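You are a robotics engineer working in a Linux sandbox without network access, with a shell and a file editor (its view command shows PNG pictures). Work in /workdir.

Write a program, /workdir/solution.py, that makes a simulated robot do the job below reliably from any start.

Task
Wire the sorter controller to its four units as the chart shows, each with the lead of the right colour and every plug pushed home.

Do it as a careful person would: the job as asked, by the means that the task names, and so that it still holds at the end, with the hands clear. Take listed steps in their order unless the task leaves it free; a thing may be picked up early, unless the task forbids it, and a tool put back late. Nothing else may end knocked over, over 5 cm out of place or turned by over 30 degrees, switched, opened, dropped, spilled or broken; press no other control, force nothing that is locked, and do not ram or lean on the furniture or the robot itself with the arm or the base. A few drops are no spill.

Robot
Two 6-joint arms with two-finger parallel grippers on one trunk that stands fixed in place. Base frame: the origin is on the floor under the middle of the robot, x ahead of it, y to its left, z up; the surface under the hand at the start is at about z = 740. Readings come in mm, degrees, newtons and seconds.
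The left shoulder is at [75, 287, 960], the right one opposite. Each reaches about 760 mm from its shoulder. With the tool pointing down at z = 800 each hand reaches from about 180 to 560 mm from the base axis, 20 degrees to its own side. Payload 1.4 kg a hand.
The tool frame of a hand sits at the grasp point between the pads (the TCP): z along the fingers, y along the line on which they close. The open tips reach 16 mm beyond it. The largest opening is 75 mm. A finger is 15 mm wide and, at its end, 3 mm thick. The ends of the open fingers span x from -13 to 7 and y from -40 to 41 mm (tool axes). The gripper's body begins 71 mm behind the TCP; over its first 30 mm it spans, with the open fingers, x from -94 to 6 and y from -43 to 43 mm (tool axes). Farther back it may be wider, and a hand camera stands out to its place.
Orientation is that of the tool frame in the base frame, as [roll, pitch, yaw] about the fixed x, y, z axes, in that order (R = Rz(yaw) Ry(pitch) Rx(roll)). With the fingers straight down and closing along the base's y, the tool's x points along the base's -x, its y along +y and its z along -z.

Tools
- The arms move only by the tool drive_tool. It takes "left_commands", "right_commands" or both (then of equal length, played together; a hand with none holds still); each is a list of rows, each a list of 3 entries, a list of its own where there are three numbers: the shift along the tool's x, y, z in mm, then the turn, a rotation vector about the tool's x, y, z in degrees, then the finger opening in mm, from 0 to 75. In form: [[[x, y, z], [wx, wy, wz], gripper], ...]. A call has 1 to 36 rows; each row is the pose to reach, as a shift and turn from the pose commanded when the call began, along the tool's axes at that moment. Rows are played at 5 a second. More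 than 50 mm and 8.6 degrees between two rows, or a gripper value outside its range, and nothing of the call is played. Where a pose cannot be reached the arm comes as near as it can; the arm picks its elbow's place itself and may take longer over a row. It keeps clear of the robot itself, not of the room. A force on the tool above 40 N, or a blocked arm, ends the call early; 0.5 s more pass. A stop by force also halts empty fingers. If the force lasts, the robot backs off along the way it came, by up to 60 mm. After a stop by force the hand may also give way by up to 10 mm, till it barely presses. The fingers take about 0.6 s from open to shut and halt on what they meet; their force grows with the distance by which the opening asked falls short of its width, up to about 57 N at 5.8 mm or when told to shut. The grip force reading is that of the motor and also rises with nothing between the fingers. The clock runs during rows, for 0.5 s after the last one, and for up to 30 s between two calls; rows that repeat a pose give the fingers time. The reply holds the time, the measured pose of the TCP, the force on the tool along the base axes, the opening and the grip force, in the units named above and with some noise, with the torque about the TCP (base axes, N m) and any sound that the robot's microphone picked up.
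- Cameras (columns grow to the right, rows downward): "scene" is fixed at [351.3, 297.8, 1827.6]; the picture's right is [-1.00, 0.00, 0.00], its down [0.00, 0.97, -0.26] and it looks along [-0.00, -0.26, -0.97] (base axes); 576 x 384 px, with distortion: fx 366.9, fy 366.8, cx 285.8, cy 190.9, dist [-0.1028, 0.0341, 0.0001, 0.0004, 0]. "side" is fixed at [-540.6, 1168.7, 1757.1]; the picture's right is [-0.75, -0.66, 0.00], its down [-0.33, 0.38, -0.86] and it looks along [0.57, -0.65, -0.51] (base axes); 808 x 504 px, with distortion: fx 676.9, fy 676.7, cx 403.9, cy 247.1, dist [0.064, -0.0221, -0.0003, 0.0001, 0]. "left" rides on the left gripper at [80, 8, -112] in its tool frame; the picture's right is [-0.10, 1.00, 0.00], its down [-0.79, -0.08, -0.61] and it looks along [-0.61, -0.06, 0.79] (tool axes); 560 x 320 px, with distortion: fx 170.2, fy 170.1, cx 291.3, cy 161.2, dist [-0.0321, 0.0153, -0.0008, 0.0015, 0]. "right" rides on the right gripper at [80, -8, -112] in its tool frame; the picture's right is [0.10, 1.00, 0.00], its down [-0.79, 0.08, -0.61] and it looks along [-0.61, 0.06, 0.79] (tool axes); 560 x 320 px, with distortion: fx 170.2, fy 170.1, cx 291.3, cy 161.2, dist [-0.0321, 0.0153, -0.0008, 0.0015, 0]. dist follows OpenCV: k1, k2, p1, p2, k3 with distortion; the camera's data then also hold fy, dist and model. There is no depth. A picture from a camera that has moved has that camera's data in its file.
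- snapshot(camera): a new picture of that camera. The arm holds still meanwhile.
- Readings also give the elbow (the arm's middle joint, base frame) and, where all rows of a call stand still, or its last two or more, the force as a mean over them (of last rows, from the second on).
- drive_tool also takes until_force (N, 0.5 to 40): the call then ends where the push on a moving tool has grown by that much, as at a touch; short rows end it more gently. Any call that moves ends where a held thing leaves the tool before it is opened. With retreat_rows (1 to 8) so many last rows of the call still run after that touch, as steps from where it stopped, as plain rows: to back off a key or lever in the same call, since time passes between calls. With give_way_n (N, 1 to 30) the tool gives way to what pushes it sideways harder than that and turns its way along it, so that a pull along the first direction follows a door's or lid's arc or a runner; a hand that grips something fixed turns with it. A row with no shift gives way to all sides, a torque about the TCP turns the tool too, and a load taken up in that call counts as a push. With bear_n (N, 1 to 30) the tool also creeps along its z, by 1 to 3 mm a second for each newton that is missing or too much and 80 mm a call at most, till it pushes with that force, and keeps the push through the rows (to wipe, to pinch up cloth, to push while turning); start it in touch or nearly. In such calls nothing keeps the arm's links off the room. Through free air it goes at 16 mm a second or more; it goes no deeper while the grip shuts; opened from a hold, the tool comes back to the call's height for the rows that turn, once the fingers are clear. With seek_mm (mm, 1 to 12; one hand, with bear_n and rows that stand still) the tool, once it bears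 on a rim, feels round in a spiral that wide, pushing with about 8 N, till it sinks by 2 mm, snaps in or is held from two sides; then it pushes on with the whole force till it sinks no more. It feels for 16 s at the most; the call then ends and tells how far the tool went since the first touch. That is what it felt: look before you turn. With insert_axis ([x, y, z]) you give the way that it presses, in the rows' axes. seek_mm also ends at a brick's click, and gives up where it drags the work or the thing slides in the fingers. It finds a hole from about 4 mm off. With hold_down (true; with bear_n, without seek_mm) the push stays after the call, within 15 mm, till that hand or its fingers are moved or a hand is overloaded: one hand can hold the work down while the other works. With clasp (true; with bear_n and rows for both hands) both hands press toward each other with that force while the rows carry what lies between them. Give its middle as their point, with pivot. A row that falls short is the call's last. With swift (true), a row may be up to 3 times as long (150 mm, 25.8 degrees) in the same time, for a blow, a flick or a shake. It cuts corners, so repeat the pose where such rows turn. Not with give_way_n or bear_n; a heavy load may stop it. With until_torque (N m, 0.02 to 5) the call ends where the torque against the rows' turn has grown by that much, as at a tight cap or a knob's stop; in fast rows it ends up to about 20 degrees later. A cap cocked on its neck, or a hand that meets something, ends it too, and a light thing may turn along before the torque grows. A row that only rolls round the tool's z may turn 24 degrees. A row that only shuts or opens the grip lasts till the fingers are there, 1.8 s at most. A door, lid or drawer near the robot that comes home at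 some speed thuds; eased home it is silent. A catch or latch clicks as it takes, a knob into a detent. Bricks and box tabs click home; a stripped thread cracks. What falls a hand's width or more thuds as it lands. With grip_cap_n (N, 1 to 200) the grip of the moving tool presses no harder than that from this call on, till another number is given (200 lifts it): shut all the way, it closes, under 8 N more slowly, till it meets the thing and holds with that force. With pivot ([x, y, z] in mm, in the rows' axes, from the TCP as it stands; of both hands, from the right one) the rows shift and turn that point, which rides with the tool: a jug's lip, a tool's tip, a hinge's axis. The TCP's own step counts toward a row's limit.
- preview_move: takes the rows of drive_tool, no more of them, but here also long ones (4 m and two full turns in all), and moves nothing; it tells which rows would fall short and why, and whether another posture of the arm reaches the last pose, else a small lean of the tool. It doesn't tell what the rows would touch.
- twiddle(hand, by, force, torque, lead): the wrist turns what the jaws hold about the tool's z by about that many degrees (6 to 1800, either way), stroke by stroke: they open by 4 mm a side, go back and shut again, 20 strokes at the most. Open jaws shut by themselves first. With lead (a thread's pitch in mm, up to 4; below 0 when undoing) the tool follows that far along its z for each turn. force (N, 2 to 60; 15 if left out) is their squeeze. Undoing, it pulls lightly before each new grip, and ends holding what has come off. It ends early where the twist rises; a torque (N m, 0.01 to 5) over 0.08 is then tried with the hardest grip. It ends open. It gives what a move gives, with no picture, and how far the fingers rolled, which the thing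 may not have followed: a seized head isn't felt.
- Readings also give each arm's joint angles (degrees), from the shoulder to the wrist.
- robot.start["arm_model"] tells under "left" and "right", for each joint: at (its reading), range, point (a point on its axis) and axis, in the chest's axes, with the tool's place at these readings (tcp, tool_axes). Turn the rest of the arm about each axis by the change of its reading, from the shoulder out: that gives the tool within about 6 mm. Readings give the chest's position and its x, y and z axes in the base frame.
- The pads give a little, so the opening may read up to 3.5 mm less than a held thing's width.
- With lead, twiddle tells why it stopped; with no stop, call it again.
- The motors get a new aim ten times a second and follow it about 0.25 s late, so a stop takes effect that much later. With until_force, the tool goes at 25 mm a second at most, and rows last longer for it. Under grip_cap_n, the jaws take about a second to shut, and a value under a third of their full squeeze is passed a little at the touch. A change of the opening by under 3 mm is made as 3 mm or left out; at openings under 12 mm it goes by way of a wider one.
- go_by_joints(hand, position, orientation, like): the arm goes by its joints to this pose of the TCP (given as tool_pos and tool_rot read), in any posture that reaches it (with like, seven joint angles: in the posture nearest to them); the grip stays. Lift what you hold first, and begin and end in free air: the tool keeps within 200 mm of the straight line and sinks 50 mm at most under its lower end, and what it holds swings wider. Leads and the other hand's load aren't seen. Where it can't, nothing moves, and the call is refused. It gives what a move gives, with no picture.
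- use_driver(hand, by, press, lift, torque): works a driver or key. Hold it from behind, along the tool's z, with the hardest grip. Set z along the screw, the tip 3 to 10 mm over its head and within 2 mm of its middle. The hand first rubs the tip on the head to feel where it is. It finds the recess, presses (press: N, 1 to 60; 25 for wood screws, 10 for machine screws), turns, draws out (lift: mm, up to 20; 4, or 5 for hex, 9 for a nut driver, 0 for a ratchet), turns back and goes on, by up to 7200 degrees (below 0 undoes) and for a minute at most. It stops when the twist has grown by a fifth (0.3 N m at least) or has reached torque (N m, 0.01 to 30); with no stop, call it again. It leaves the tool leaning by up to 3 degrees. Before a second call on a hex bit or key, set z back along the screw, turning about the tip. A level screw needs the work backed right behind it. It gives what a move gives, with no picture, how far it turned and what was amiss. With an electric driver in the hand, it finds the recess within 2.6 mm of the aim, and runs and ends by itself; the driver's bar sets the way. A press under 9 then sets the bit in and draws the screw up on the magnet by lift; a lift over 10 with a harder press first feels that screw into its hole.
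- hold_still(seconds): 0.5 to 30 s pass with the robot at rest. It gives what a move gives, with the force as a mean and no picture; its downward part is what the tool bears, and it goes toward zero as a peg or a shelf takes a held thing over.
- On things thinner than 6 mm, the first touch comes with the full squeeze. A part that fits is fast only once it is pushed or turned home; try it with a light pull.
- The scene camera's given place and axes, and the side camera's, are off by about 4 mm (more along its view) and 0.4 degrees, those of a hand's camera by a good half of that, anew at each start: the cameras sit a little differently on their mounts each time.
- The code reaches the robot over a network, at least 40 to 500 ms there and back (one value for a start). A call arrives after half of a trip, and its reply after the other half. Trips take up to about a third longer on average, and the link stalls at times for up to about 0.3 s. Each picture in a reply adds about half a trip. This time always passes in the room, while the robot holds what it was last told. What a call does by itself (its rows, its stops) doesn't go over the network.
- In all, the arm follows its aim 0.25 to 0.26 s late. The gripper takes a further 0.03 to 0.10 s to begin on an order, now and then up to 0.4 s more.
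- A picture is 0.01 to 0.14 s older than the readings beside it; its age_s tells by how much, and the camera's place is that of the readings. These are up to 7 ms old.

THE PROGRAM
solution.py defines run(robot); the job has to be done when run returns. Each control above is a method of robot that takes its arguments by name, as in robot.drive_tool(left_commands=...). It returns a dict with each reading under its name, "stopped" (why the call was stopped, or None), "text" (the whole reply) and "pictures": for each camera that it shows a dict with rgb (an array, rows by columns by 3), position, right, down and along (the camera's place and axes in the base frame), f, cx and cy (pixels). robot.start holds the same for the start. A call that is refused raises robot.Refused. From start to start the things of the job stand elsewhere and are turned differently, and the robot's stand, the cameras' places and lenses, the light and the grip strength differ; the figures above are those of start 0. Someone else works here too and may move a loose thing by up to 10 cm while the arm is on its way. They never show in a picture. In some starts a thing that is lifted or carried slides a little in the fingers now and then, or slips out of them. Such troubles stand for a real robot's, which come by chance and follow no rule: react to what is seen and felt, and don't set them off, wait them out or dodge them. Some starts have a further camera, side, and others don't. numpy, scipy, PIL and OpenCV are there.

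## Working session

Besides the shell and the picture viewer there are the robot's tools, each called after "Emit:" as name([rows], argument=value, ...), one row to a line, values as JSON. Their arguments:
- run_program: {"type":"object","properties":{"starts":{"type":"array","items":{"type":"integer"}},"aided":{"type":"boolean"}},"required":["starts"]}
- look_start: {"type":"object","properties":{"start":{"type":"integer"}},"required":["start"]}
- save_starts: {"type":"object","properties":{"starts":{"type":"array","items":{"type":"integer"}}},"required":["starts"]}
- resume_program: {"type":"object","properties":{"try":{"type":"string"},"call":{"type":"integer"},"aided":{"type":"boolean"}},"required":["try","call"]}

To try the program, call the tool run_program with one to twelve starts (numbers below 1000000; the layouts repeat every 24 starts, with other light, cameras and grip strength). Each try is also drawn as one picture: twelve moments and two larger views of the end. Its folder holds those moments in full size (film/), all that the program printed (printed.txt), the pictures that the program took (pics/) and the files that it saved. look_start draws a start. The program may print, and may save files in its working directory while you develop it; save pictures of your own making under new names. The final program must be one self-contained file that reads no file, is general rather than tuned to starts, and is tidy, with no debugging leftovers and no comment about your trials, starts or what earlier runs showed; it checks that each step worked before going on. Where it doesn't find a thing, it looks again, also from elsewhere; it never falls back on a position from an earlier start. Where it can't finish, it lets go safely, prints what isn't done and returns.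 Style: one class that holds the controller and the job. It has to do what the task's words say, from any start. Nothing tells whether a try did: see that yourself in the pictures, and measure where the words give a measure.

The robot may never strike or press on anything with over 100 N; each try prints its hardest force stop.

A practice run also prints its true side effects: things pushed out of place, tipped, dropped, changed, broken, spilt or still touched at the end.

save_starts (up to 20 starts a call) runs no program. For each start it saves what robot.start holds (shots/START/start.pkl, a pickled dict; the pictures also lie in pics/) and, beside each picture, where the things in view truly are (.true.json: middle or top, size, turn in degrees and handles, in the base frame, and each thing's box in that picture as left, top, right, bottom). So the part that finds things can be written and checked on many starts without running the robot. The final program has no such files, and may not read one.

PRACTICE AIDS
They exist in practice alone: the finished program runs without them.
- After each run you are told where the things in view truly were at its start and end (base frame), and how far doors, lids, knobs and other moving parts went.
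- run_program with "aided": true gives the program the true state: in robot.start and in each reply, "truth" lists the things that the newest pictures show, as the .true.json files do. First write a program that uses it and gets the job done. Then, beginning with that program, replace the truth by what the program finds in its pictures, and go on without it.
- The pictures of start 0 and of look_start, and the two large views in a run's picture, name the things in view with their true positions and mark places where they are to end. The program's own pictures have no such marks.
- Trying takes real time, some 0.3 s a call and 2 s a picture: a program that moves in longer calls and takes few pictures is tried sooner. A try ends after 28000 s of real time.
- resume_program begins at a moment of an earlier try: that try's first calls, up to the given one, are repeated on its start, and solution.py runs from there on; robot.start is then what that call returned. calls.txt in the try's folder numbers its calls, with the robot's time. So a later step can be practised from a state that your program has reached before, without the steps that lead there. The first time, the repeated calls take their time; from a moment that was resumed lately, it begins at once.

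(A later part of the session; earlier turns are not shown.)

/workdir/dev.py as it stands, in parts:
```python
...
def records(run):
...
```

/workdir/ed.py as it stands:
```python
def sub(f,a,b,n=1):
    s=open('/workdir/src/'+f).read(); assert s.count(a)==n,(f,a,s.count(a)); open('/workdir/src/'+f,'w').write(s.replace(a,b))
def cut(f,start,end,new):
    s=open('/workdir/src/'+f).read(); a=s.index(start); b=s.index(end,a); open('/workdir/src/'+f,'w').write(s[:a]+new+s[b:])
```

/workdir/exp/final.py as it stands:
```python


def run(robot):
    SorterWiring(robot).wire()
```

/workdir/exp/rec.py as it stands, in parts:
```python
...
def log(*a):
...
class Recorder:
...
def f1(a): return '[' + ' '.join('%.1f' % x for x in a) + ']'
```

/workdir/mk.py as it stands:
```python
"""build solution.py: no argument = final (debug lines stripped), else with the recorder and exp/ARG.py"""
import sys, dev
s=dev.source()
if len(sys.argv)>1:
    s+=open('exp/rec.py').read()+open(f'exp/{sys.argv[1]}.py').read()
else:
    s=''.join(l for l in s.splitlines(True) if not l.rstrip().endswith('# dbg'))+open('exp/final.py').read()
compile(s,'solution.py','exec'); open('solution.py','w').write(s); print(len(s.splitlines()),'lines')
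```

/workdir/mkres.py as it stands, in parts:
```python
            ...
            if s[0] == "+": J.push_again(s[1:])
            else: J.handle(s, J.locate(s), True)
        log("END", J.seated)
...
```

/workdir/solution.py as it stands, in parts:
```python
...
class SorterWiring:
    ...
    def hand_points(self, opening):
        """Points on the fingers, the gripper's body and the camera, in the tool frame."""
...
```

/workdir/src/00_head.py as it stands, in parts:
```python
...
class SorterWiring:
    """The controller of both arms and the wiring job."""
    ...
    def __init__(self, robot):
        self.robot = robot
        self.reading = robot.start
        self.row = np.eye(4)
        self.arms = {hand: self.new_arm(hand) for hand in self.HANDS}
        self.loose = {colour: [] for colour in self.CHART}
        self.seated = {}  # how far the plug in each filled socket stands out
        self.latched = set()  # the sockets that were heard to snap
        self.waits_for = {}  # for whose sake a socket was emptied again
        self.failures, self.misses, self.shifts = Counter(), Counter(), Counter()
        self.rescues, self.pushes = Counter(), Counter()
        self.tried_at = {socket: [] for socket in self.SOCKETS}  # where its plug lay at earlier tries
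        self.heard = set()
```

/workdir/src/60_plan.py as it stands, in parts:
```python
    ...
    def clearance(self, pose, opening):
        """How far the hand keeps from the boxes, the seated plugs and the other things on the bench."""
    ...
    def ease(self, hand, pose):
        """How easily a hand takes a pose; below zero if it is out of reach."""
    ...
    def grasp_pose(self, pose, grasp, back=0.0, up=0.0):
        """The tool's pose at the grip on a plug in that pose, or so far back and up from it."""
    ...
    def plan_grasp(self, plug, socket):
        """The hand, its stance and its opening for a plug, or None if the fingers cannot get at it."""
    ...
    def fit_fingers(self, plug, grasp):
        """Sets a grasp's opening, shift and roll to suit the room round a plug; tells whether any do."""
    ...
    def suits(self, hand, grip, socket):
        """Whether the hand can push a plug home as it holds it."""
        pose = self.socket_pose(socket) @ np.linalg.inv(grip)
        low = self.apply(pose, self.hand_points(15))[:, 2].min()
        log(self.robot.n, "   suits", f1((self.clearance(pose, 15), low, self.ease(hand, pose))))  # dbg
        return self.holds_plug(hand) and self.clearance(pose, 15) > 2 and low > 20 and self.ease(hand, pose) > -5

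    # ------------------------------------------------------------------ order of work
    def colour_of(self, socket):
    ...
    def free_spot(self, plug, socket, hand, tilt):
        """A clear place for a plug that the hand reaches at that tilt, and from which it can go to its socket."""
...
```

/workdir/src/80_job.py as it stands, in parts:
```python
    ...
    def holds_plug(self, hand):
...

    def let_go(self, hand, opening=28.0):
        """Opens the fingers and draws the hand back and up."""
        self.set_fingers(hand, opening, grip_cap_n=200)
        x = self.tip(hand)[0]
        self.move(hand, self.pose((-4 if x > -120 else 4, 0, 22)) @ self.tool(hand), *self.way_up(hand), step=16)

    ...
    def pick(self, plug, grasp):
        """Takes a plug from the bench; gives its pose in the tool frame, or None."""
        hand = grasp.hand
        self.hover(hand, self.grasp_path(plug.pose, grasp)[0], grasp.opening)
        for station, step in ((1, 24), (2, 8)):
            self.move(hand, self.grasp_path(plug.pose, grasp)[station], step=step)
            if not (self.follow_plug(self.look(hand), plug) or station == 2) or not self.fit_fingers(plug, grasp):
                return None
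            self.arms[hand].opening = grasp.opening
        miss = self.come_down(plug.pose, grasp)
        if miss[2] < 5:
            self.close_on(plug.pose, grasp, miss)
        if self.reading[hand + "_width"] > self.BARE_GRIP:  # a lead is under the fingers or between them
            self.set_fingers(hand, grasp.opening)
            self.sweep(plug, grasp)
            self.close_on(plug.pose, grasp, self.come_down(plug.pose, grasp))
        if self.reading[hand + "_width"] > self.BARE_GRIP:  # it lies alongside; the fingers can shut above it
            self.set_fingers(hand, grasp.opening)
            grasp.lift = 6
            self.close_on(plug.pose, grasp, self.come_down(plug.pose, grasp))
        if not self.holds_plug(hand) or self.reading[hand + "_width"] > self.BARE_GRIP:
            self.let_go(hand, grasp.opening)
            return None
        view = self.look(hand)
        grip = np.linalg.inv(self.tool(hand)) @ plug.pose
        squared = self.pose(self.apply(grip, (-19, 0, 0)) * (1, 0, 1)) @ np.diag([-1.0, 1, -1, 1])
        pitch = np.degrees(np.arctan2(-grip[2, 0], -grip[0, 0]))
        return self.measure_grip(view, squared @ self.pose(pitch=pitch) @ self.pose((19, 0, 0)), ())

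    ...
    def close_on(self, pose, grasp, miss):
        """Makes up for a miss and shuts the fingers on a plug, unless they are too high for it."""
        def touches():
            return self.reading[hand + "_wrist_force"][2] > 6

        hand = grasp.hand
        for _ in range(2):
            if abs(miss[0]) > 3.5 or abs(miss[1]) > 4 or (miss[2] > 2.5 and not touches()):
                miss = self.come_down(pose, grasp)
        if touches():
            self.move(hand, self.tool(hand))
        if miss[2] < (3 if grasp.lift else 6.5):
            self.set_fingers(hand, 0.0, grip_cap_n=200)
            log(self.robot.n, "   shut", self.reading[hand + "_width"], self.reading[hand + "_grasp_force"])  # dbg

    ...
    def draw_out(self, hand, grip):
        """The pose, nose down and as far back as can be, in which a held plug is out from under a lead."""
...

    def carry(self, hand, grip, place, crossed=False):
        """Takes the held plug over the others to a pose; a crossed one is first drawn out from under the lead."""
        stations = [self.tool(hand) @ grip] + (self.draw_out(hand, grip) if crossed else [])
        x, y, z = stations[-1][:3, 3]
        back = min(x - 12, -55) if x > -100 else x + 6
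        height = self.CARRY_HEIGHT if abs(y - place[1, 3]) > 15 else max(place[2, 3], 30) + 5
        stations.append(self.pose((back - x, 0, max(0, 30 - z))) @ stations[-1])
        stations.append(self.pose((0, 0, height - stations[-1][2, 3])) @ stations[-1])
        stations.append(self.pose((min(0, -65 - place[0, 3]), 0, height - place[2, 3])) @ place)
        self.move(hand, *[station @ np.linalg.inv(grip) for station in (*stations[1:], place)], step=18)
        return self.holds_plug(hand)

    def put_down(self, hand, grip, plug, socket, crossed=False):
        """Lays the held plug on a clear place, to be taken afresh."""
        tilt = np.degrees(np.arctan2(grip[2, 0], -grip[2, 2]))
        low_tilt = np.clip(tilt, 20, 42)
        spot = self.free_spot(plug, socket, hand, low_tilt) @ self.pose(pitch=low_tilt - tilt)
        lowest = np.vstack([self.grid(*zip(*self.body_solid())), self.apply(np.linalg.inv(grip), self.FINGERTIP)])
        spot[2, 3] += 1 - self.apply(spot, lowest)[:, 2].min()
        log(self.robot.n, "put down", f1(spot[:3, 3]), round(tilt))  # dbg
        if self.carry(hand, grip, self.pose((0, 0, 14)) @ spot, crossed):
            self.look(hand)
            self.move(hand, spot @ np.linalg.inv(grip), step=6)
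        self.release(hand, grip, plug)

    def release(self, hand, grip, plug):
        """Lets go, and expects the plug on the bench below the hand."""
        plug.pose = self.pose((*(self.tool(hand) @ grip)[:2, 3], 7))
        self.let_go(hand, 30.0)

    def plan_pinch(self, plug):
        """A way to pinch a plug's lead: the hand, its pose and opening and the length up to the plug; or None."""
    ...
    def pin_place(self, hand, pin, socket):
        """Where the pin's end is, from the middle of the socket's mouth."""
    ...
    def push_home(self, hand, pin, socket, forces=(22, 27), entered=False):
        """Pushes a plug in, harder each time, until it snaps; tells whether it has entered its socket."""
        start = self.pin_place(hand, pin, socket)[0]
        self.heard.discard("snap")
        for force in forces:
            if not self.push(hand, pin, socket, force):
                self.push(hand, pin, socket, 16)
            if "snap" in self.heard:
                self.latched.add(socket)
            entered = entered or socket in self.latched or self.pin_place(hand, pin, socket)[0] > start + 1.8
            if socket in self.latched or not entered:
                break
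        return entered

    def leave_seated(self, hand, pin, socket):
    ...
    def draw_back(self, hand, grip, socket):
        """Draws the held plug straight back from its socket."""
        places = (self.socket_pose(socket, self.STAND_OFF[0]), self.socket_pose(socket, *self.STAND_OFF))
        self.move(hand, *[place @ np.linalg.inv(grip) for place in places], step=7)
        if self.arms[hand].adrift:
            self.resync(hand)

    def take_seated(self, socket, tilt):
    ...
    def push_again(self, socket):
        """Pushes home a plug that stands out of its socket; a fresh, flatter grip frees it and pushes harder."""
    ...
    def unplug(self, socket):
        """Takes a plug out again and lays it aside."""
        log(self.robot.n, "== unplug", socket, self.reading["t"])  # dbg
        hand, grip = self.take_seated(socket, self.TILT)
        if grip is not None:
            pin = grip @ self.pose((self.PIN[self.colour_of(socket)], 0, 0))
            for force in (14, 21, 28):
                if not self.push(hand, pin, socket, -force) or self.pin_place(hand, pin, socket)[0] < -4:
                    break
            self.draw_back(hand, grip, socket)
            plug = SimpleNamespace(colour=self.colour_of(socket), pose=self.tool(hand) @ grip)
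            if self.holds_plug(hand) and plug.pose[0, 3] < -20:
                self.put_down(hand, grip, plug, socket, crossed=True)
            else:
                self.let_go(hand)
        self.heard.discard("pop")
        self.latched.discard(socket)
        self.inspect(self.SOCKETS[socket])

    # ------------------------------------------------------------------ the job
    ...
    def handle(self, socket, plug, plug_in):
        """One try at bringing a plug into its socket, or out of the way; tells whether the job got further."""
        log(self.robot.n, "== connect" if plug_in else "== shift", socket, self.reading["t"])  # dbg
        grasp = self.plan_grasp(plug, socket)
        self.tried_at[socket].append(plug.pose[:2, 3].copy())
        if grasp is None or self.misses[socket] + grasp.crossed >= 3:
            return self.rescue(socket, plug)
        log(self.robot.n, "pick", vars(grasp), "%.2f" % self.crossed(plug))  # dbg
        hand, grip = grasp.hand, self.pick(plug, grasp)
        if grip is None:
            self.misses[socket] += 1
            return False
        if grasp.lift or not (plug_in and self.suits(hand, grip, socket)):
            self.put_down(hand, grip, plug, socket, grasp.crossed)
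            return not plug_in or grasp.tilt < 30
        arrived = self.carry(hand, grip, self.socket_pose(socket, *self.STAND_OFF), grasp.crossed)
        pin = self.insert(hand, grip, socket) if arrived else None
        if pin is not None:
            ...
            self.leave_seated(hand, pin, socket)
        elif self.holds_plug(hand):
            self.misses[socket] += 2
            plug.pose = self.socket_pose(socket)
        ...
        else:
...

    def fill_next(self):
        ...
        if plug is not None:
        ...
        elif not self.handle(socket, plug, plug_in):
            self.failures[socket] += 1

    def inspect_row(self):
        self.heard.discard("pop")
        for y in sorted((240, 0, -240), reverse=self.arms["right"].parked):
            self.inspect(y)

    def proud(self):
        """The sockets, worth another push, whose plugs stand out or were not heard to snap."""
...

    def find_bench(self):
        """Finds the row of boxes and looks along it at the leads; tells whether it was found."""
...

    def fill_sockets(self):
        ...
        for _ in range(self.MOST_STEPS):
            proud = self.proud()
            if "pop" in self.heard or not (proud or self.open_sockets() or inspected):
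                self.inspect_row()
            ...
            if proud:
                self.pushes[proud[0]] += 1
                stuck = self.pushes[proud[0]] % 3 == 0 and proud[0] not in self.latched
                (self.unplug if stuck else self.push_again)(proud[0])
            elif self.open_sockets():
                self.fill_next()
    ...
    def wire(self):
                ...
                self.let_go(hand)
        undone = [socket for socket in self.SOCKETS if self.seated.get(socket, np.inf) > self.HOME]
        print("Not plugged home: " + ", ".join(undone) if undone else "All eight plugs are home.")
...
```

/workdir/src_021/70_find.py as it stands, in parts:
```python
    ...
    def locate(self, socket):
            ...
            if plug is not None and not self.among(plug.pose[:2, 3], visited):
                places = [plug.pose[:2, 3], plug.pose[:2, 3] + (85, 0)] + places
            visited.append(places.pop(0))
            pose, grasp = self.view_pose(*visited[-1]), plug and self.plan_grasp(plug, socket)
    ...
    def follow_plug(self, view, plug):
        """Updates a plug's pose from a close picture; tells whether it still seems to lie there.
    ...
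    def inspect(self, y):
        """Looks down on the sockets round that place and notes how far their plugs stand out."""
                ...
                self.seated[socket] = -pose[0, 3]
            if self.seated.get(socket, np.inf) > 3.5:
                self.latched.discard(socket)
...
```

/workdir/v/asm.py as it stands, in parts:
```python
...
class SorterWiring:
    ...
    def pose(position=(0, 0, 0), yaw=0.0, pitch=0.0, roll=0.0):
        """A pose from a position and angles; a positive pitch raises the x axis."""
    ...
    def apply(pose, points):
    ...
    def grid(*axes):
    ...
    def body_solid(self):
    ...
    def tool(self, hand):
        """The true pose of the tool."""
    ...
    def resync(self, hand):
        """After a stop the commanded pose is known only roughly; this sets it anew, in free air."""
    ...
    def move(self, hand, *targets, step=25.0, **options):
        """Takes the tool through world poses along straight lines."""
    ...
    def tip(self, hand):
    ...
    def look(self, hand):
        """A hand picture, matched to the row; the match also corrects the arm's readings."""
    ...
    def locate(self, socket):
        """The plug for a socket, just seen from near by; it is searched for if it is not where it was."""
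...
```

```bash
cd /workdir && python3 - <<'EOF'
from ed import *
cut('80_job.py','    def carry(','    def release(','''    def carry(self, hand, grip, place, crossed=False):
        """Takes the held plug over the others to a pose; tells whether it got there."""
        for _ in range(3):
            stations = [self.tool(hand) @ grip] + (self.draw_out(hand, grip) if crossed else [])
            x, y, z = stations[-1][:3, 3]
            back = min(x - 12, -55) if x > -100 else x + 6
            height = self.CARRY_HEIGHT if abs(y - place[1, 3]) > 15 else max(place[2, 3], 30) + 5
            stations.append(self.pose((back - x, 0, max(0, 30 - z))) @ stations[-1])
            stations.append(self.pose((0, 0, height - stations[-1][2, 3])) @ stations[-1])
            stations.append(self.pose((min(0, -65 - place[0, 3]), 0, height - place[2, 3])) @ place)
            went_on = self.move(hand, *[station @ np.linalg.inv(grip) for station in (*stations[1:], place)], step=18)
            if went_on or not self.holds_plug(hand) or self.tip(hand)[2] > 20:
                break
        return self.holds_plug(hand) and np.linalg.norm((self.tool(hand) @ grip - place)[:3, 3]) < 60

    def put_down(self, hand, grip, plug, socket, crossed=False):
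        """Lays the held plug on a clear place, to be taken afresh; one on its side is tipped over there."""
        tilt = np.degrees(np.arctan2(grip[2, 0], -grip[2, 2]))
        low_tilt = np.clip(tilt, 20, 42)
        spot = self.free_spot(plug, socket, hand, low_tilt) @ self.pose(pitch=low_tilt - tilt)
        lowest = np.vstack([self.grid(*zip(*self.body_solid())), self.apply(np.linalg.inv(grip), self.FINGERTIP)])
        spot[2, 3] += 1 - self.apply(spot, lowest)[:, 2].min()
        log(self.robot.n, "put down", f1(spot[:3, 3]), round(tilt))  # dbg
        if self.carry(hand, grip, self.pose((0, 0, 14)) @ spot, crossed):
            self.look(hand)
            if self.on_its_side(hand, plug.colour):
                spot = self.pose((0, 0, 20)) @ spot
            self.move(hand, spot @ np.linalg.inv(grip), step=6)
        self.release(hand, grip, plug)

''')
sub('80_job.py','''    def let_go(self''','''    def on_its_side(self, hand, colour):
        """Whether a plug with a flat pin is held by its top and bottom, so that it cannot enter its socket."""
        return colour not in self.ROUND and self.reading[hand + "_width"] < 14.0

    def let_go(self''')
sub('60_plan.py','''        return self.holds_plug(hand) and self.clearance(pose, 15) > 2 and low > 20 and self.ease(hand, pose) > -5
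''','''        held = self.holds_plug(hand) and not self.on_its_side(hand, self.colour_of(socket))
        return held and self.clearance(pose, 15) > 2 and low > 20 and self.ease(hand, pose) > -5
''')
sub('80_job.py','''        for _ in range(2):
            grip[:] = self.measure_grip''','''        for _ in range(2):
            if self.arms[hand].adrift:
                self.resync(hand)
            grip[:] = self.measure_grip''')
sub('80_job.py','''for place in places], step=7)
        if self.arms[hand].adrift:
            self.resync(hand)
''','''for place in places], step=7)
''')
sub('80_job.py','''            if not (self.follow_plug(self.look(hand), plug) or station == 2) or not self.fit_fingers(plug, grasp):
                return None
''','''            found = self.follow_plug(self.look(hand), plug) or station == 2
            if not (found and self.fit_fingers(plug, grasp)) or self.ease(hand, self.grasp_pose(plug.pose, grasp)) < -20:
                return None
''')
sub('70_find.py','''                places = [plug.pose[:2, 3], plug.pose[:2, 3] + (85, 0)] + places
''','''                aside = (0, 45, -45)[self.failures[socket] % 3]
                places = [plug.pose[:2, 3] + (0, aside), plug.pose[:2, 3] + (85, 0)] + places
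''')
sub('70_find.py','''            if self.seated.get(socket, np.inf) > 3.5:''','''            if self.seated.get(socket, np.inf) > (self.HOME if "pop" in self.heard else 5.5):''')
sub('80_job.py','''        self.heard.discard("pop")
        for y in sorted((240, 0, -240), reverse=self.arms["right"].parked):
            self.inspect(y)
''','''        for y in sorted((240, 0, -240), reverse=self.arms["right"].parked):
            self.inspect(y)
        self.heard.discard("pop")
''')
sub('80_job.py','''            if "snap" in self.heard:
                self.latched.add(socket)
            entered = entered or socket in self.latched or self.pin_place(hand, pin, socket)[0] > start + 1.8
            if socket in self.latched or not entered:
                break
        return entered
''','''            if "snap" in self.heard:
                self.latched.add(socket)
                return True
            if not entered and self.pin_place(hand, pin, socket)[0] < start + 1.8:
                return False
        return True
''')
cut('80_job.py','    def proud(self):','    def find_bench','''    def is_home(self, socket):
        return socket in self.latched and self.seated[socket] <= self.HOME

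    def reseat(self, socket):
        """Pushes once more on a plug that is not home; takes it out if the pushes get it no further."""
        gaps = self.pushed_from[socket]
        gaps.append(self.seated[socket])
        self.pushes[socket] += 1
        if socket not in self.latched and len(gaps) > 2 and gaps[-2] - gaps[-1] < 0.8:
            gaps.clear()
            self.unplug(socket)
        else:
            self.push_again(socket)

''')
sub('80_job.py','''            proud = self.proud()
''','''            proud = [socket for socket in self.seated if not self.is_home(socket) and self.pushes[socket] < self.MOST_PUSHES]
''')
sub('80_job.py','''                self.pushes[proud[0]] += 1
                stuck = self.pushes[proud[0]] % 3 == 0 and proud[0] not in self.latched
                (self.unplug if stuck else self.push_again)(proud[0])
''','''                self.reseat(proud[0])
''')
sub('80_job.py','if self.seated.get(socket, np.inf) > self.HOME]','if not self.is_home(socket)]')
sub('00_head.py','''  # where its plug lay at earlier tries
''','''  # where its plug lay at earlier tries
        self.pushed_from = {socket: [] for socket in self.SOCKETS}  # how far it stood out before each push
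''')
EOF
sed -i "s/_width'\]=14;/_width']=15;/" t_plan.py
python3 mkres.py 040_start30:157:SENSOR,SENSOR,SENSOR 042_start34:311:ALL 040_start30:288:SENSOR,SENSOR,SENSOR; head -3 runs/040_start30/calls.txt; grep -n "^157 \|^288 " runs/040_start30/calls.txt; wc -l runs/040_start30/calls.txt
```

```text
1648 lines
[(265.2, [533.0, 54.6], 'SENSOR,SENSOR,SENSOR'), (517.0, [483.0, 4.6], 'ALL'), (465.2, [533.0, 54.6], 'SENSOR,SENSOR,SENSOR')]
1 0.1 s snapshot
2 3.6 s drive_tool
3 6.1 s drive_tool
157:157 265.2 s drive_tool
288:288 465.2 s drive_tool
562 runs/040_start30/calls.txt
```

```bash
cd /workdir && sed -i 's/            else: J.handle(s, J.locate(s), True)/            elif s not in J.seated: J.handle(s, J.locate(s), True)/' mkres.py && python3 mkres.py 040_start30:303:SENSOR,SENSOR,SENSOR,SENSOR 042_start34:368:ALL
```

```text
1648 lines
[(502.5, [533.0, 54.6], 'SENSOR,SENSOR,SENSOR,SENSOR'), (616.1, [483.0, 4.6], 'ALL')]
```

Emit:
resume_program(try="040_start30", call=303, aided=true)

```text
start 30: the program ran to its end; ended at 624 s after 83 calls; force stops 1, the hardest at 40 N; side effects: none; picture: runs/043_start30/film.png
truly, at the start (base frame, mm): yellow lead middle [382.0, 256.0, 744.0]; yellow plug middle [441.0, 459.0, 747.0], turned -84.0 degrees; yellow plug middle [493.0, 78.0, 747.0], turned -80.0 degrees; red lead middle [386.0, 250.0, 744.0]; red plug middle [447.0, 382.0, 747.0], turned -100.0 degrees; red plug middle [465.0, 120.0, 747.0], turned -79.0 degrees; white lead middle [315.0, -177.0, 729.0]; white plug middle [389.0, 21.0, 748.0], turned -85.0 degrees; white plug middle [410.0, -367.0, 747.0], turned -89.0 degrees; blue lead middle [408.0, -162.0, 743.0]; blue plug middle [495.0, -29.0, 747.0], turned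 -99.0 degrees; blue plug middle [448.0, -315.0, 747.0], turned -99.0 degrees
truly, at the end (base frame, mm): yellow lead middle [436.0, 200.0, 769.0]; yellow plug middle [445.0, 376.0, 748.0], turned -71.0 degrees; yellow plug middle [525.0, 79.0, 778.0], turned -89.0 degrees; red lead middle [450.0, 122.0, 762.0]; red plug middle [409.0, 288.0, 748.0], turned -30.0 degrees; red plug middle [523.0, -20.0, 778.0], turned -93.0 degrees; white lead middle [383.0, -56.0, 747.0]; white plug middle [494.0, 151.0, 751.0], turned -83.0 degrees; white plug middle [396.0, -293.0, 747.0], turned -127.0 degrees; blue lead middle [449.0, -102.0, 758.0]; blue plug middle [525.0, 30.0, 778.0], turned -90.0 degrees; blue plug middle [525.0, -235.0, 777.0], turned -90.0 degrees; bearing ball middle [447.0, -563.0, 761.0], turned -90.0 degrees; bearing ball middle [447.0, -605.0, 761.0], turned -90.0 degrees; bearing ball middle [489.0, -563.0, 761.0], turned -90.0 degrees; bearing ball middle [489.0, -605.0, 761.0], turned -90.0 degrees
```

Emit:
resume_program(try="042_start34", call=368, aided=true)

```text
start 34: the program ran to its end; ended at 970 s after 217 calls; force stops 0; side effects: none; picture: runs/044_start34/film.png
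truly, at the start (base frame, mm): yellow lead middle [331.0, 230.0, 744.0]; yellow plug middle [404.0, 431.0, 747.0], turned -85.0 degrees; yellow plug middle [435.0, 43.0, 747.0], turned -87.0 degrees; red lead middle [330.0, 236.0, 744.0]; red plug middle [407.0, 376.0, 747.0], turned -94.0 degrees; red plug middle [376.0, 84.0, 748.0], turned -97.0 degrees; white lead middle [399.0, -204.0, 743.0]; white plug middle [450.0, 4.0, 747.0], turned -80.0 degrees; white plug middle [520.0, -380.0, 747.0], turned -80.0 degrees; blue lead middle [369.0, -274.0, 744.0]; blue plug middle [436.0, -131.0, 747.0], turned -92.0 degrees; blue plug middle [431.0, -420.0, 747.0], turned -91.0 degrees
truly, at the end (base frame, mm): yellow lead middle [392.0, 105.0, 762.0]; yellow plug middle [476.0, 295.0, 778.0], turned -90.0 degrees; yellow plug middle [475.0, 30.0, 778.0], turned -90.0 degrees; red lead middle [398.0, 70.0, 766.0]; red plug middle [474.0, 190.0, 778.0], turned -91.0 degrees; red plug middle [473.0, -70.0, 778.0], turned -92.0 degrees; white lead middle [359.0, -70.0, 759.0]; white plug middle [474.0, 80.0, 778.0], turned -90.0 degrees; white plug middle [474.0, -180.0, 778.0], turned -90.0 degrees; blue lead middle [435.0, -156.0, 764.0]; blue plug middle [475.0, -21.0, 778.0], turned -88.0 degrees; blue plug middle [475.0, -285.0, 778.0], turned -92.0 degrees; sorting cup middle [493.0, -535.0, 762.0], turned -90.0 degrees; scrap tray middle [558.0, 580.0, 755.0], turned -90.0 degrees; bearing ball middle [439.0, -613.0, 761.0], turned -90.0 degrees; bearing ball middle [397.0, -613.0, 761.0], turned -90.0 degrees
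```

```bash
cd /workdir && python3 sm.py '04[34]*'; python3 t_truth.py 043_start30 y | cut -c1-1500
```

```text
043_start30 
 11 SENSOR: l w13.3 put[-28,320 
 27 SENSOR: l w13.3 put[-85,335 
 48 SENSOR: l w12.9 put[-65,310 
 64 SENSOR: l w13.3 put[-85,300 
END {'COUNTER': np.float64(0.6830166820226885), 'B': np.float64(0.26188254303428143), 'C': np.float64(-0.037649464415843666), 'D': np.float64(0.04875882973521233)}
044_start34 seatA,2.2,0.74,1.00 
 8 push again A: w15.2 p22 p27 p31 
 26 push again A: w14.9 p22 p27 p31 
 40 unplug A: w14.9 HEARD(pop) p-14 put[-28,75 seatA,8.4,0.14,-1.00 63A ok, 
 88 D: rX w14.9 f p22 f f p22 f p22! 119BELT ok, 143GATES[38,0,34,0,0] ok, 
 166 SENSOR: l[38,1,34,0,-12] w14.9 pitch-14 put[-28,315 188SENSOR ok, 
END {'COUNTER': np.float64(0.5671137642474634), 'B': np.float64(-0.17597526659425547), 'C': np.float64(0.24621050648543438), 'A': np.float64(0.1945089654180947), 'D': np.float64(0.07021161505803139), 'BELT': np.float64(0.08939178147381326), 'GATES': np.float64(0.021220553705843952), 'SENSOR': np.float64(0.49553380439918604)}
0 y(-41,267,9|15,0) y(-1,26,38|1,1) ; 19 y(-41,258,8|-44,1) ; 21 y(-34,318,19|7,0) ; 23 y(-33,311,26|-41,0) ; 24 y(-30,334,8|23,0) ; 40 y(-43,326,8|-165,0) ; 42 y(-93,341,22|76,-1) ; 44 y(-97,340,24|83,-2) ; 45 y(-94,355,8|36,0) ; 56 y(-105,351,8|164,0) ; 58 y(-79,316,21|114,-1) ; 60 y(-78,317,26|106,-1) ; 61 y(-66,332,8|22,0) ; 77 y(-65,329,8|12,0) ; 79 y(-93,307,20|62,-1) ; 81 y(-95,307,26|73,-2) ; 82 y(-81,324,8|19,0) ; 
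```

```bash
cd /workdir && python3 - <<'EOF'
from ed import *
sub('80_job.py','''        lowest = np.vstack([self.grid(*zip(*self.body_solid())), self.apply(np.linalg.inv(grip), self.FINGERTIP)])
''','''        if self.on_its_side(hand, plug.colour):
            spot = self.pose((-20, 0, 0)) @ spot @ self.pose(roll=ROLL)
        lowest = np.vstack([self.grid(*zip(*self.body_solid())), self.apply(np.linalg.inv(grip), self.hand_points(14))])
''')
sub('80_job.py','''            if self.on_its_side(hand, plug.colour):
                spot = self.pose((0, 0, 20)) @ spot
''','')
EOF
python3 mkres.py 040_start30:303:SENSOR,SENSOR; echo "ROLL=55" >> solution.py
```

```text
1648 lines
[(502.5, [533.0, 54.6], 'SENSOR,SENSOR')]
```

Emit:
resume_program(try="040_start30", call=303, aided=true)

```text
start 30: the program ran to its end; ended at 567 s after 41 calls; force stops 0; side effects: none; picture: runs/045_start30/film.png
truly, at the start (base frame, mm): yellow lead middle [382.0, 256.0, 744.0]; yellow plug middle [441.0, 459.0, 747.0], turned -84.0 degrees; yellow plug middle [493.0, 78.0, 747.0], turned -80.0 degrees; red lead middle [386.0, 250.0, 744.0]; red plug middle [447.0, 382.0, 747.0], turned -100.0 degrees; red plug middle [465.0, 120.0, 747.0], turned -79.0 degrees; white lead middle [315.0, -177.0, 729.0]; white plug middle [389.0, 21.0, 748.0], turned -85.0 degrees; white plug middle [410.0, -367.0, 747.0], turned -89.0 degrees; blue lead middle [408.0, -162.0, 743.0]; blue plug middle [495.0, -29.0, 747.0], turned -99.0 degrees; blue plug middle [448.0, -315.0, 747.0], turned -99.0 degrees
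truly, at the end (base frame, mm): yellow lead middle [429.0, 190.0, 768.0]; yellow plug middle [403.0, 380.0, 750.0], turned -51.0 degrees; yellow plug middle [525.0, 80.0, 778.0], turned -89.0 degrees; red lead middle [446.0, 121.0, 762.0]; red plug middle [406.0, 285.0, 748.0], turned -33.0 degrees; red plug middle [523.0, -20.0, 778.0], turned -93.0 degrees; white lead middle [381.0, -55.0, 747.0]; white plug middle [489.0, 148.0, 751.0], turned -86.0 degrees; white plug middle [396.0, -293.0, 747.0], turned -127.0 degrees; blue lead middle [449.0, -102.0, 758.0]; blue plug middle [525.0, 30.0, 778.0], turned -90.0 degrees; blue plug middle [525.0, -235.0, 777.0], turned -90.0 degrees; bearing ball middle [447.0, -563.0, 761.0], turned -90.0 degrees; bearing ball middle [447.0, -605.0, 761.0], turned -90.0 degrees; bearing ball middle [489.0, -563.0, 761.0], turned -90.0 degrees; bearing ball middle [489.0, -605.0, 761.0], turned -90.0 degrees
```

```bash
cd /workdir && echo "ROLL=-55" >> solution.py
```

```text
(no output)
```

Emit:
resume_program(try="040_start30", call=303, aided=true)

```text
start 30: the program ran to its end; ended at 569 s after 45 calls; force stops 0; side effects: sorter yellow lead is still touched; picture: runs/046_start30/film.png
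truly, at the start (base frame, mm): yellow lead middle [382.0, 256.0, 744.0]; yellow plug middle [441.0, 459.0, 747.0], turned -84.0 degrees; yellow plug middle [493.0, 78.0, 747.0], turned -80.0 degrees; red lead middle [386.0, 250.0, 744.0]; red plug middle [447.0, 382.0, 747.0], turned -100.0 degrees; red plug middle [465.0, 120.0, 747.0], turned -79.0 degrees; white lead middle [315.0, -177.0, 729.0]; white plug middle [389.0, 21.0, 748.0], turned -85.0 degrees; white plug middle [410.0, -367.0, 747.0], turned -89.0 degrees; blue lead middle [408.0, -162.0, 743.0]; blue plug middle [495.0, -29.0, 747.0], turned -99.0 degrees; blue plug middle [448.0, -315.0, 747.0], turned -99.0 degrees
truly, at the end (base frame, mm): yellow lead middle [443.0, 216.0, 790.0]; yellow plug middle [401.0, 399.0, 817.0], turned 23.0 degrees; yellow plug middle [525.0, 80.0, 778.0], turned -89.0 degrees; red lead middle [454.0, 122.0, 763.0]; red plug middle [443.0, 287.0, 750.0], turned -49.0 degrees; red plug middle [523.0, -19.0, 778.0], turned -93.0 degrees; white lead middle [384.0, -53.0, 746.0]; white plug middle [495.0, 151.0, 750.0], turned -84.0 degrees; white plug middle [396.0, -292.0, 747.0], turned -129.0 degrees; blue lead middle [449.0, -102.0, 758.0]; blue plug middle [525.0, 30.0, 778.0], turned -90.0 degrees; blue plug middle [525.0, -235.0, 777.0], turned -90.0 degrees; bearing ball middle [447.0, -563.0, 761.0], turned -90.0 degrees; bearing ball middle [447.0, -605.0, 761.0], turned -90.0 degrees; bearing ball middle [489.0, -563.0, 761.0], turned -90.0 degrees; bearing ball middle [489.0, -605.0, 761.0], turned -90.0 degrees
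```

```bash
cd /workdir && python3 sm.py '04[56]*'; for r in 045 046; do python3 t_truth.py ${r}_start30 y | cut -c1-700; done
```

```text
045_start30 
 11 SENSOR: l w13.3 put[-48,320 
 27 SENSOR: l w13.3 put[-105,305 
END {'COUNTER': np.float64(0.6958939845445319), 'B': np.float64(0.36969631149163124), 'C': np.float64(-0.09830125776172477), 'D': np.float64(0.11051774249256968)}
046_start30 
 11 SENSOR: l w13.3 put[-48,320 
 27 SENSOR: l w13.3 put[-105,325 
END {'COUNTER': np.float64(0.9807190514633132), 'B': np.float64(0.5619351868717096), 'C': np.float64(-0.05486313266034206), 'D': np.float64(-0.0010437449100898723)}
0 y(-41,267,9|15,0) y(-1,26,38|1,1) ; 19 y(-41,256,8|-45,0) ; 21 y(-48,313,26|0,0) ; 23 y(-48,314,14|0,0) ; 24 y(-48,334,10|27,0) ; 25 y(-51,334,10|27,0) ; 35 y(-53,338,9|70,-1) ; 37 y(-107,300,27|2,-1) ; 39 y(-107,300,14|2,-2) ; 40 y(-120,326,13|7,8) ; 41 y(-124,330,10|39,0) ; 
0 y(-41,267,9|15,0) y(-1,26,38|1,1) ; 19 y(-40,257,9|-45,2) ; 21 y(-64,323,29|-177,0) ; 23 y(-61,321,18|-176,2) ; 24 y(-44,330,8|107,-6) ; 39 y(-42,325,8|108,-7) ; 41 y(-123,328,28|172,-3) ; 43 y(-120,329,16|172,-2) ; 44 y(-118,329,10|150,-13) ; 45 y(-134,349,71|113,-48) ; 
```

```bash
cd /workdir && grep "^208 " runs/038_start55/calls.txt && cat > exp/roll.py <<'EOF'
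ROLL=62
def run(robot):
    J = SorterWiring(Recorder(robot))
    J.row = J.pose((483, 4.6, 740))
    for y in (-240, 0, 240): J.inspect(y)
    s = "SENSOR"
    for k in range(2):
        plug = J.locate(s); grasp = J.plan_grasp(plug, s); grip = J.pick(plug, grasp)
        if grip is None: continue
        J.on_its_side = lambda h, c: True
        J.put_down(grasp.hand, grip, plug, s)
    del J.on_its_side
    J.handle(s, J.locate(s), True)
    log("END", J.seated)
EOF
python3 mk.py roll
```

```text
208 409.4 s snapshot
1648 lines
```

Emit:
resume_program(try="038_start55", call=208, aided=true)

```text
start 55: the program ran to its end; ended at 525 s after 65 calls; force stops 0; side effects: none; picture: runs/047_start55/film.png
truly, at the start (base frame, mm): yellow lead middle [379.0, 231.0, 744.0]; yellow plug middle [496.0, 415.0, 747.0], turned -99.0 degrees; yellow plug middle [432.0, 31.0, 747.0], turned -99.0 degrees; red lead middle [357.0, 239.0, 743.0]; red plug middle [391.0, 393.0, 747.0], turned -79.0 degrees; red plug middle [446.0, 108.0, 747.0], turned -79.0 degrees; white lead middle [293.0, -195.0, 743.0]; white plug middle [412.0, -17.0, 747.0], turned -100.0 degrees; white plug middle [346.0, -402.0, 747.0], turned -100.0 degrees; blue lead middle [407.0, -260.0, 743.0]; blue plug middle [430.0, -103.0, 747.0], turned -74.0 degrees; blue plug middle [509.0, -382.0, 747.0], turned -74.0 degrees
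truly, at the end (base frame, mm): yellow lead middle [363.0, 180.0, 756.0]; yellow plug middle [469.0, 297.0, 778.0], turned -97.0 degrees; yellow plug middle [475.0, 29.0, 778.0], turned -87.0 degrees; red lead middle [407.0, 43.0, 767.0]; red plug middle [331.0, 174.0, 747.0], turned -12.0 degrees; red plug middle [470.0, -71.0, 777.0], turned -87.0 degrees; white lead middle [330.0, -130.0, 747.0]; white plug middle [444.0, 51.0, 749.0], turned -101.0 degrees; white plug middle [342.0, -368.0, 747.0], turned -130.0 degrees; blue lead middle [399.0, -160.0, 756.0]; blue plug middle [475.0, -20.0, 779.0], turned -92.0 degrees; blue plug middle [454.0, -301.0, 747.0], turned -88.0 degrees; bearing ball middle [397.0, -613.0, 761.0], turned -90.0 degrees; sorting cup middle [493.0, -535.0, 762.0], turned -90.0 degrees; bearing ball middle [439.0, -613.0, 761.0], turned -90.0 degrees; bearing ball middle [397.0, -655.0, 761.0], turned -90.0 degrees
```

```bash
cd /workdir && python3 sm.py '047*'; python3 t_truth.py 047_start55 y | cut -c1-900
```

```text
047_start55 seatD,3.5,0.90,1.00 w14.6 put[-48,345 w14.6 put[-48,345 
 42 SENSOR: l w14.9 f f p22 p27 
END {'B': np.float64(0.542666394647199), 'C': np.float64(-0.48221062008494187), 'D': np.float64(3.4656302843319606), 'SENSOR': np.float64(-0.25915404640484785)}
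0 y(12,380,7|-8,0) y(-1,25,37|2,2) ; 18 y(13,377,8|-8,0) ; 20 y(-46,343,37|1,1) ; 22 y(-44,343,22|2,2) ; 23 y(-38,347,7|-25,0) ; 34 y(-39,345,7|-24,-1) ; 36 y(-48,344,38|2,1) ; 38 y(-47,345,21|2,1) ; 39 y(-45,347,7|-25,0) ; 50 y(-45,345,7|-23,1) ; 52 y(-44,289,33|0,1) ; 54 y(-21,291,39|1,0) ; 56 y(-14,287,39|0,0) ; 57 y(-12,291,39|-1,-2) ; 58 y(-12,290,40|1,-3) ; 59 y(-7,291,38|1,-4) ; 62 y(-7,291,38|-7,-1) ; 
```

```bash
cd /workdir && python3 - <<'EOF'
from dev import *
from collections import Counter
C=Counter()
for f in sorted(glob.glob('runs/0[34]*/rec.pkl')):
    run=f.split('/')[1]
    for n,(name,kw,o) in enumerate(records(run)):
        if isinstance(o,str): continue
        h=o.get('heard')
        if h: C[name,str(h)]+=1
        if h and ('pop' in str(h) or name!='drive_tool'): print(run,n,name,h)
print(C)
print([ (k,str(v)[:60]) for k,v in records('047_start55')[1][2].items() if k not in('pictures','truth')])
EOF
```

```text
031_start28 86 drive_tool pop
031_start34 132 drive_tool pop
038_start59 171 drive_tool pop
044_start34 47 drive_tool pop
Counter({('drive_tool', 'snap'): 216, ('drive_tool', 'pop'): 4})
[('stopped', 'None'), ('text', 't: 411.8\nleft_tool_pos: [338.2, 470.0, 968.1]\nleft_tool_rot:'), ('t', '411.8'), ('left_tool_pos', '[338.2, 470.0, 968.1]'), ('left_tool_rot', '[-179.8, 20.7, 179.8]'), ('left_wrist_force', '[-2.5, -1.2, -0.6]'), ('left_wrist_torque', '[0.0, -0.05, 0.03]'), ('left_width', '74.8'), ('left_grasp_force', '0.0'), ('left_joint angles', '[-33.2, 3.7, 0.0, 103.1, 55.7, 78.6, -31.7]'), ('left_elbow', '[91.1, 319.8, 1223.0]'), ('right_tool_pos', '[338.9, -471.6, 966.6]'), ('right_tool_rot', '[-179.9, 20.4, -179.7]'), ('right_wrist_force', '[-0.7, 0.1, -0.3]'), ('right_wrist_torque', '[0.01, -0.02, 0.0]'), ('right_width', '74.8'),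 ('right_grasp_force', '0.1'), ('right_joint angles', '[-33.2, 4.2, 0.0, 103.0, 55.6, 79.0, -31.8]'), ('right_elbow', '[93.0, -322.0, 1222.9]'), ("left joints allow a turn about the tool's z of", '[80.0, -160.0]'), ('chest position', '[-0.1, 0.1, 960.0]'), ('chest axes', '[[1.0, 0.0, 0.0], [0.0, 1.0, 0.0], [0.0, 0.0, 1.0]]')]
```

```bash
cd /workdir && python3 - <<'EOF'
from ed import *
sub('80_job.py','''        if self.on_its_side(hand, plug.colour):
            spot = self.pose((-20, 0, 0)) @ spot @ self.pose(roll=ROLL)
        lowest = np.vstack([self.grid(*zip(*self.body_solid())), self.apply(np.linalg.inv(grip), self.hand_points(14))])
''','''        lowest = np.vstack([self.grid(*zip(*self.body_solid())), self.apply(np.linalg.inv(grip), self.FINGERTIP)])
''')
sub('80_job.py','to be taken afresh; one on its side is tipped over there.','to be taken afresh.')
sub('80_job.py','''            self.misses[socket] += 1
            return False
''','''            return False
''')
sub('80_job.py','self.misses[socket] += 2','self.misses[socket] += 1')
sub('80_job.py','''            self.failures[socket] += 1
''','''            self.failures[socket] += 1
            self.misses[socket] += 1
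''')
sub('80_job.py','''    def on_its_side(self, hand, colour):
        """Whether a plug with a flat pin is held by its top and bottom, so that it cannot enter its socket."""
        return colour not in self.ROUND and self.reading[hand + "_width"] < 14.0

''','')
sub('60_plan.py','''        """Whether the hand can push a plug home as it holds it."""''','''        """Whether the hand can push a plug home as it holds it; a flat pin does not enter on its side."""''')
sub('60_plan.py','''        held = self.holds_plug(hand) and not self.on_its_side(hand, self.colour_of(socket))
''','''        held = self.holds_plug(hand) and (self.colour_of(socket) in self.ROUND or self.reading[hand + "_width"] > 14)
''')
EOF
python3 mk.py job; cp -r src src_022
```

```text
1634 lines
```

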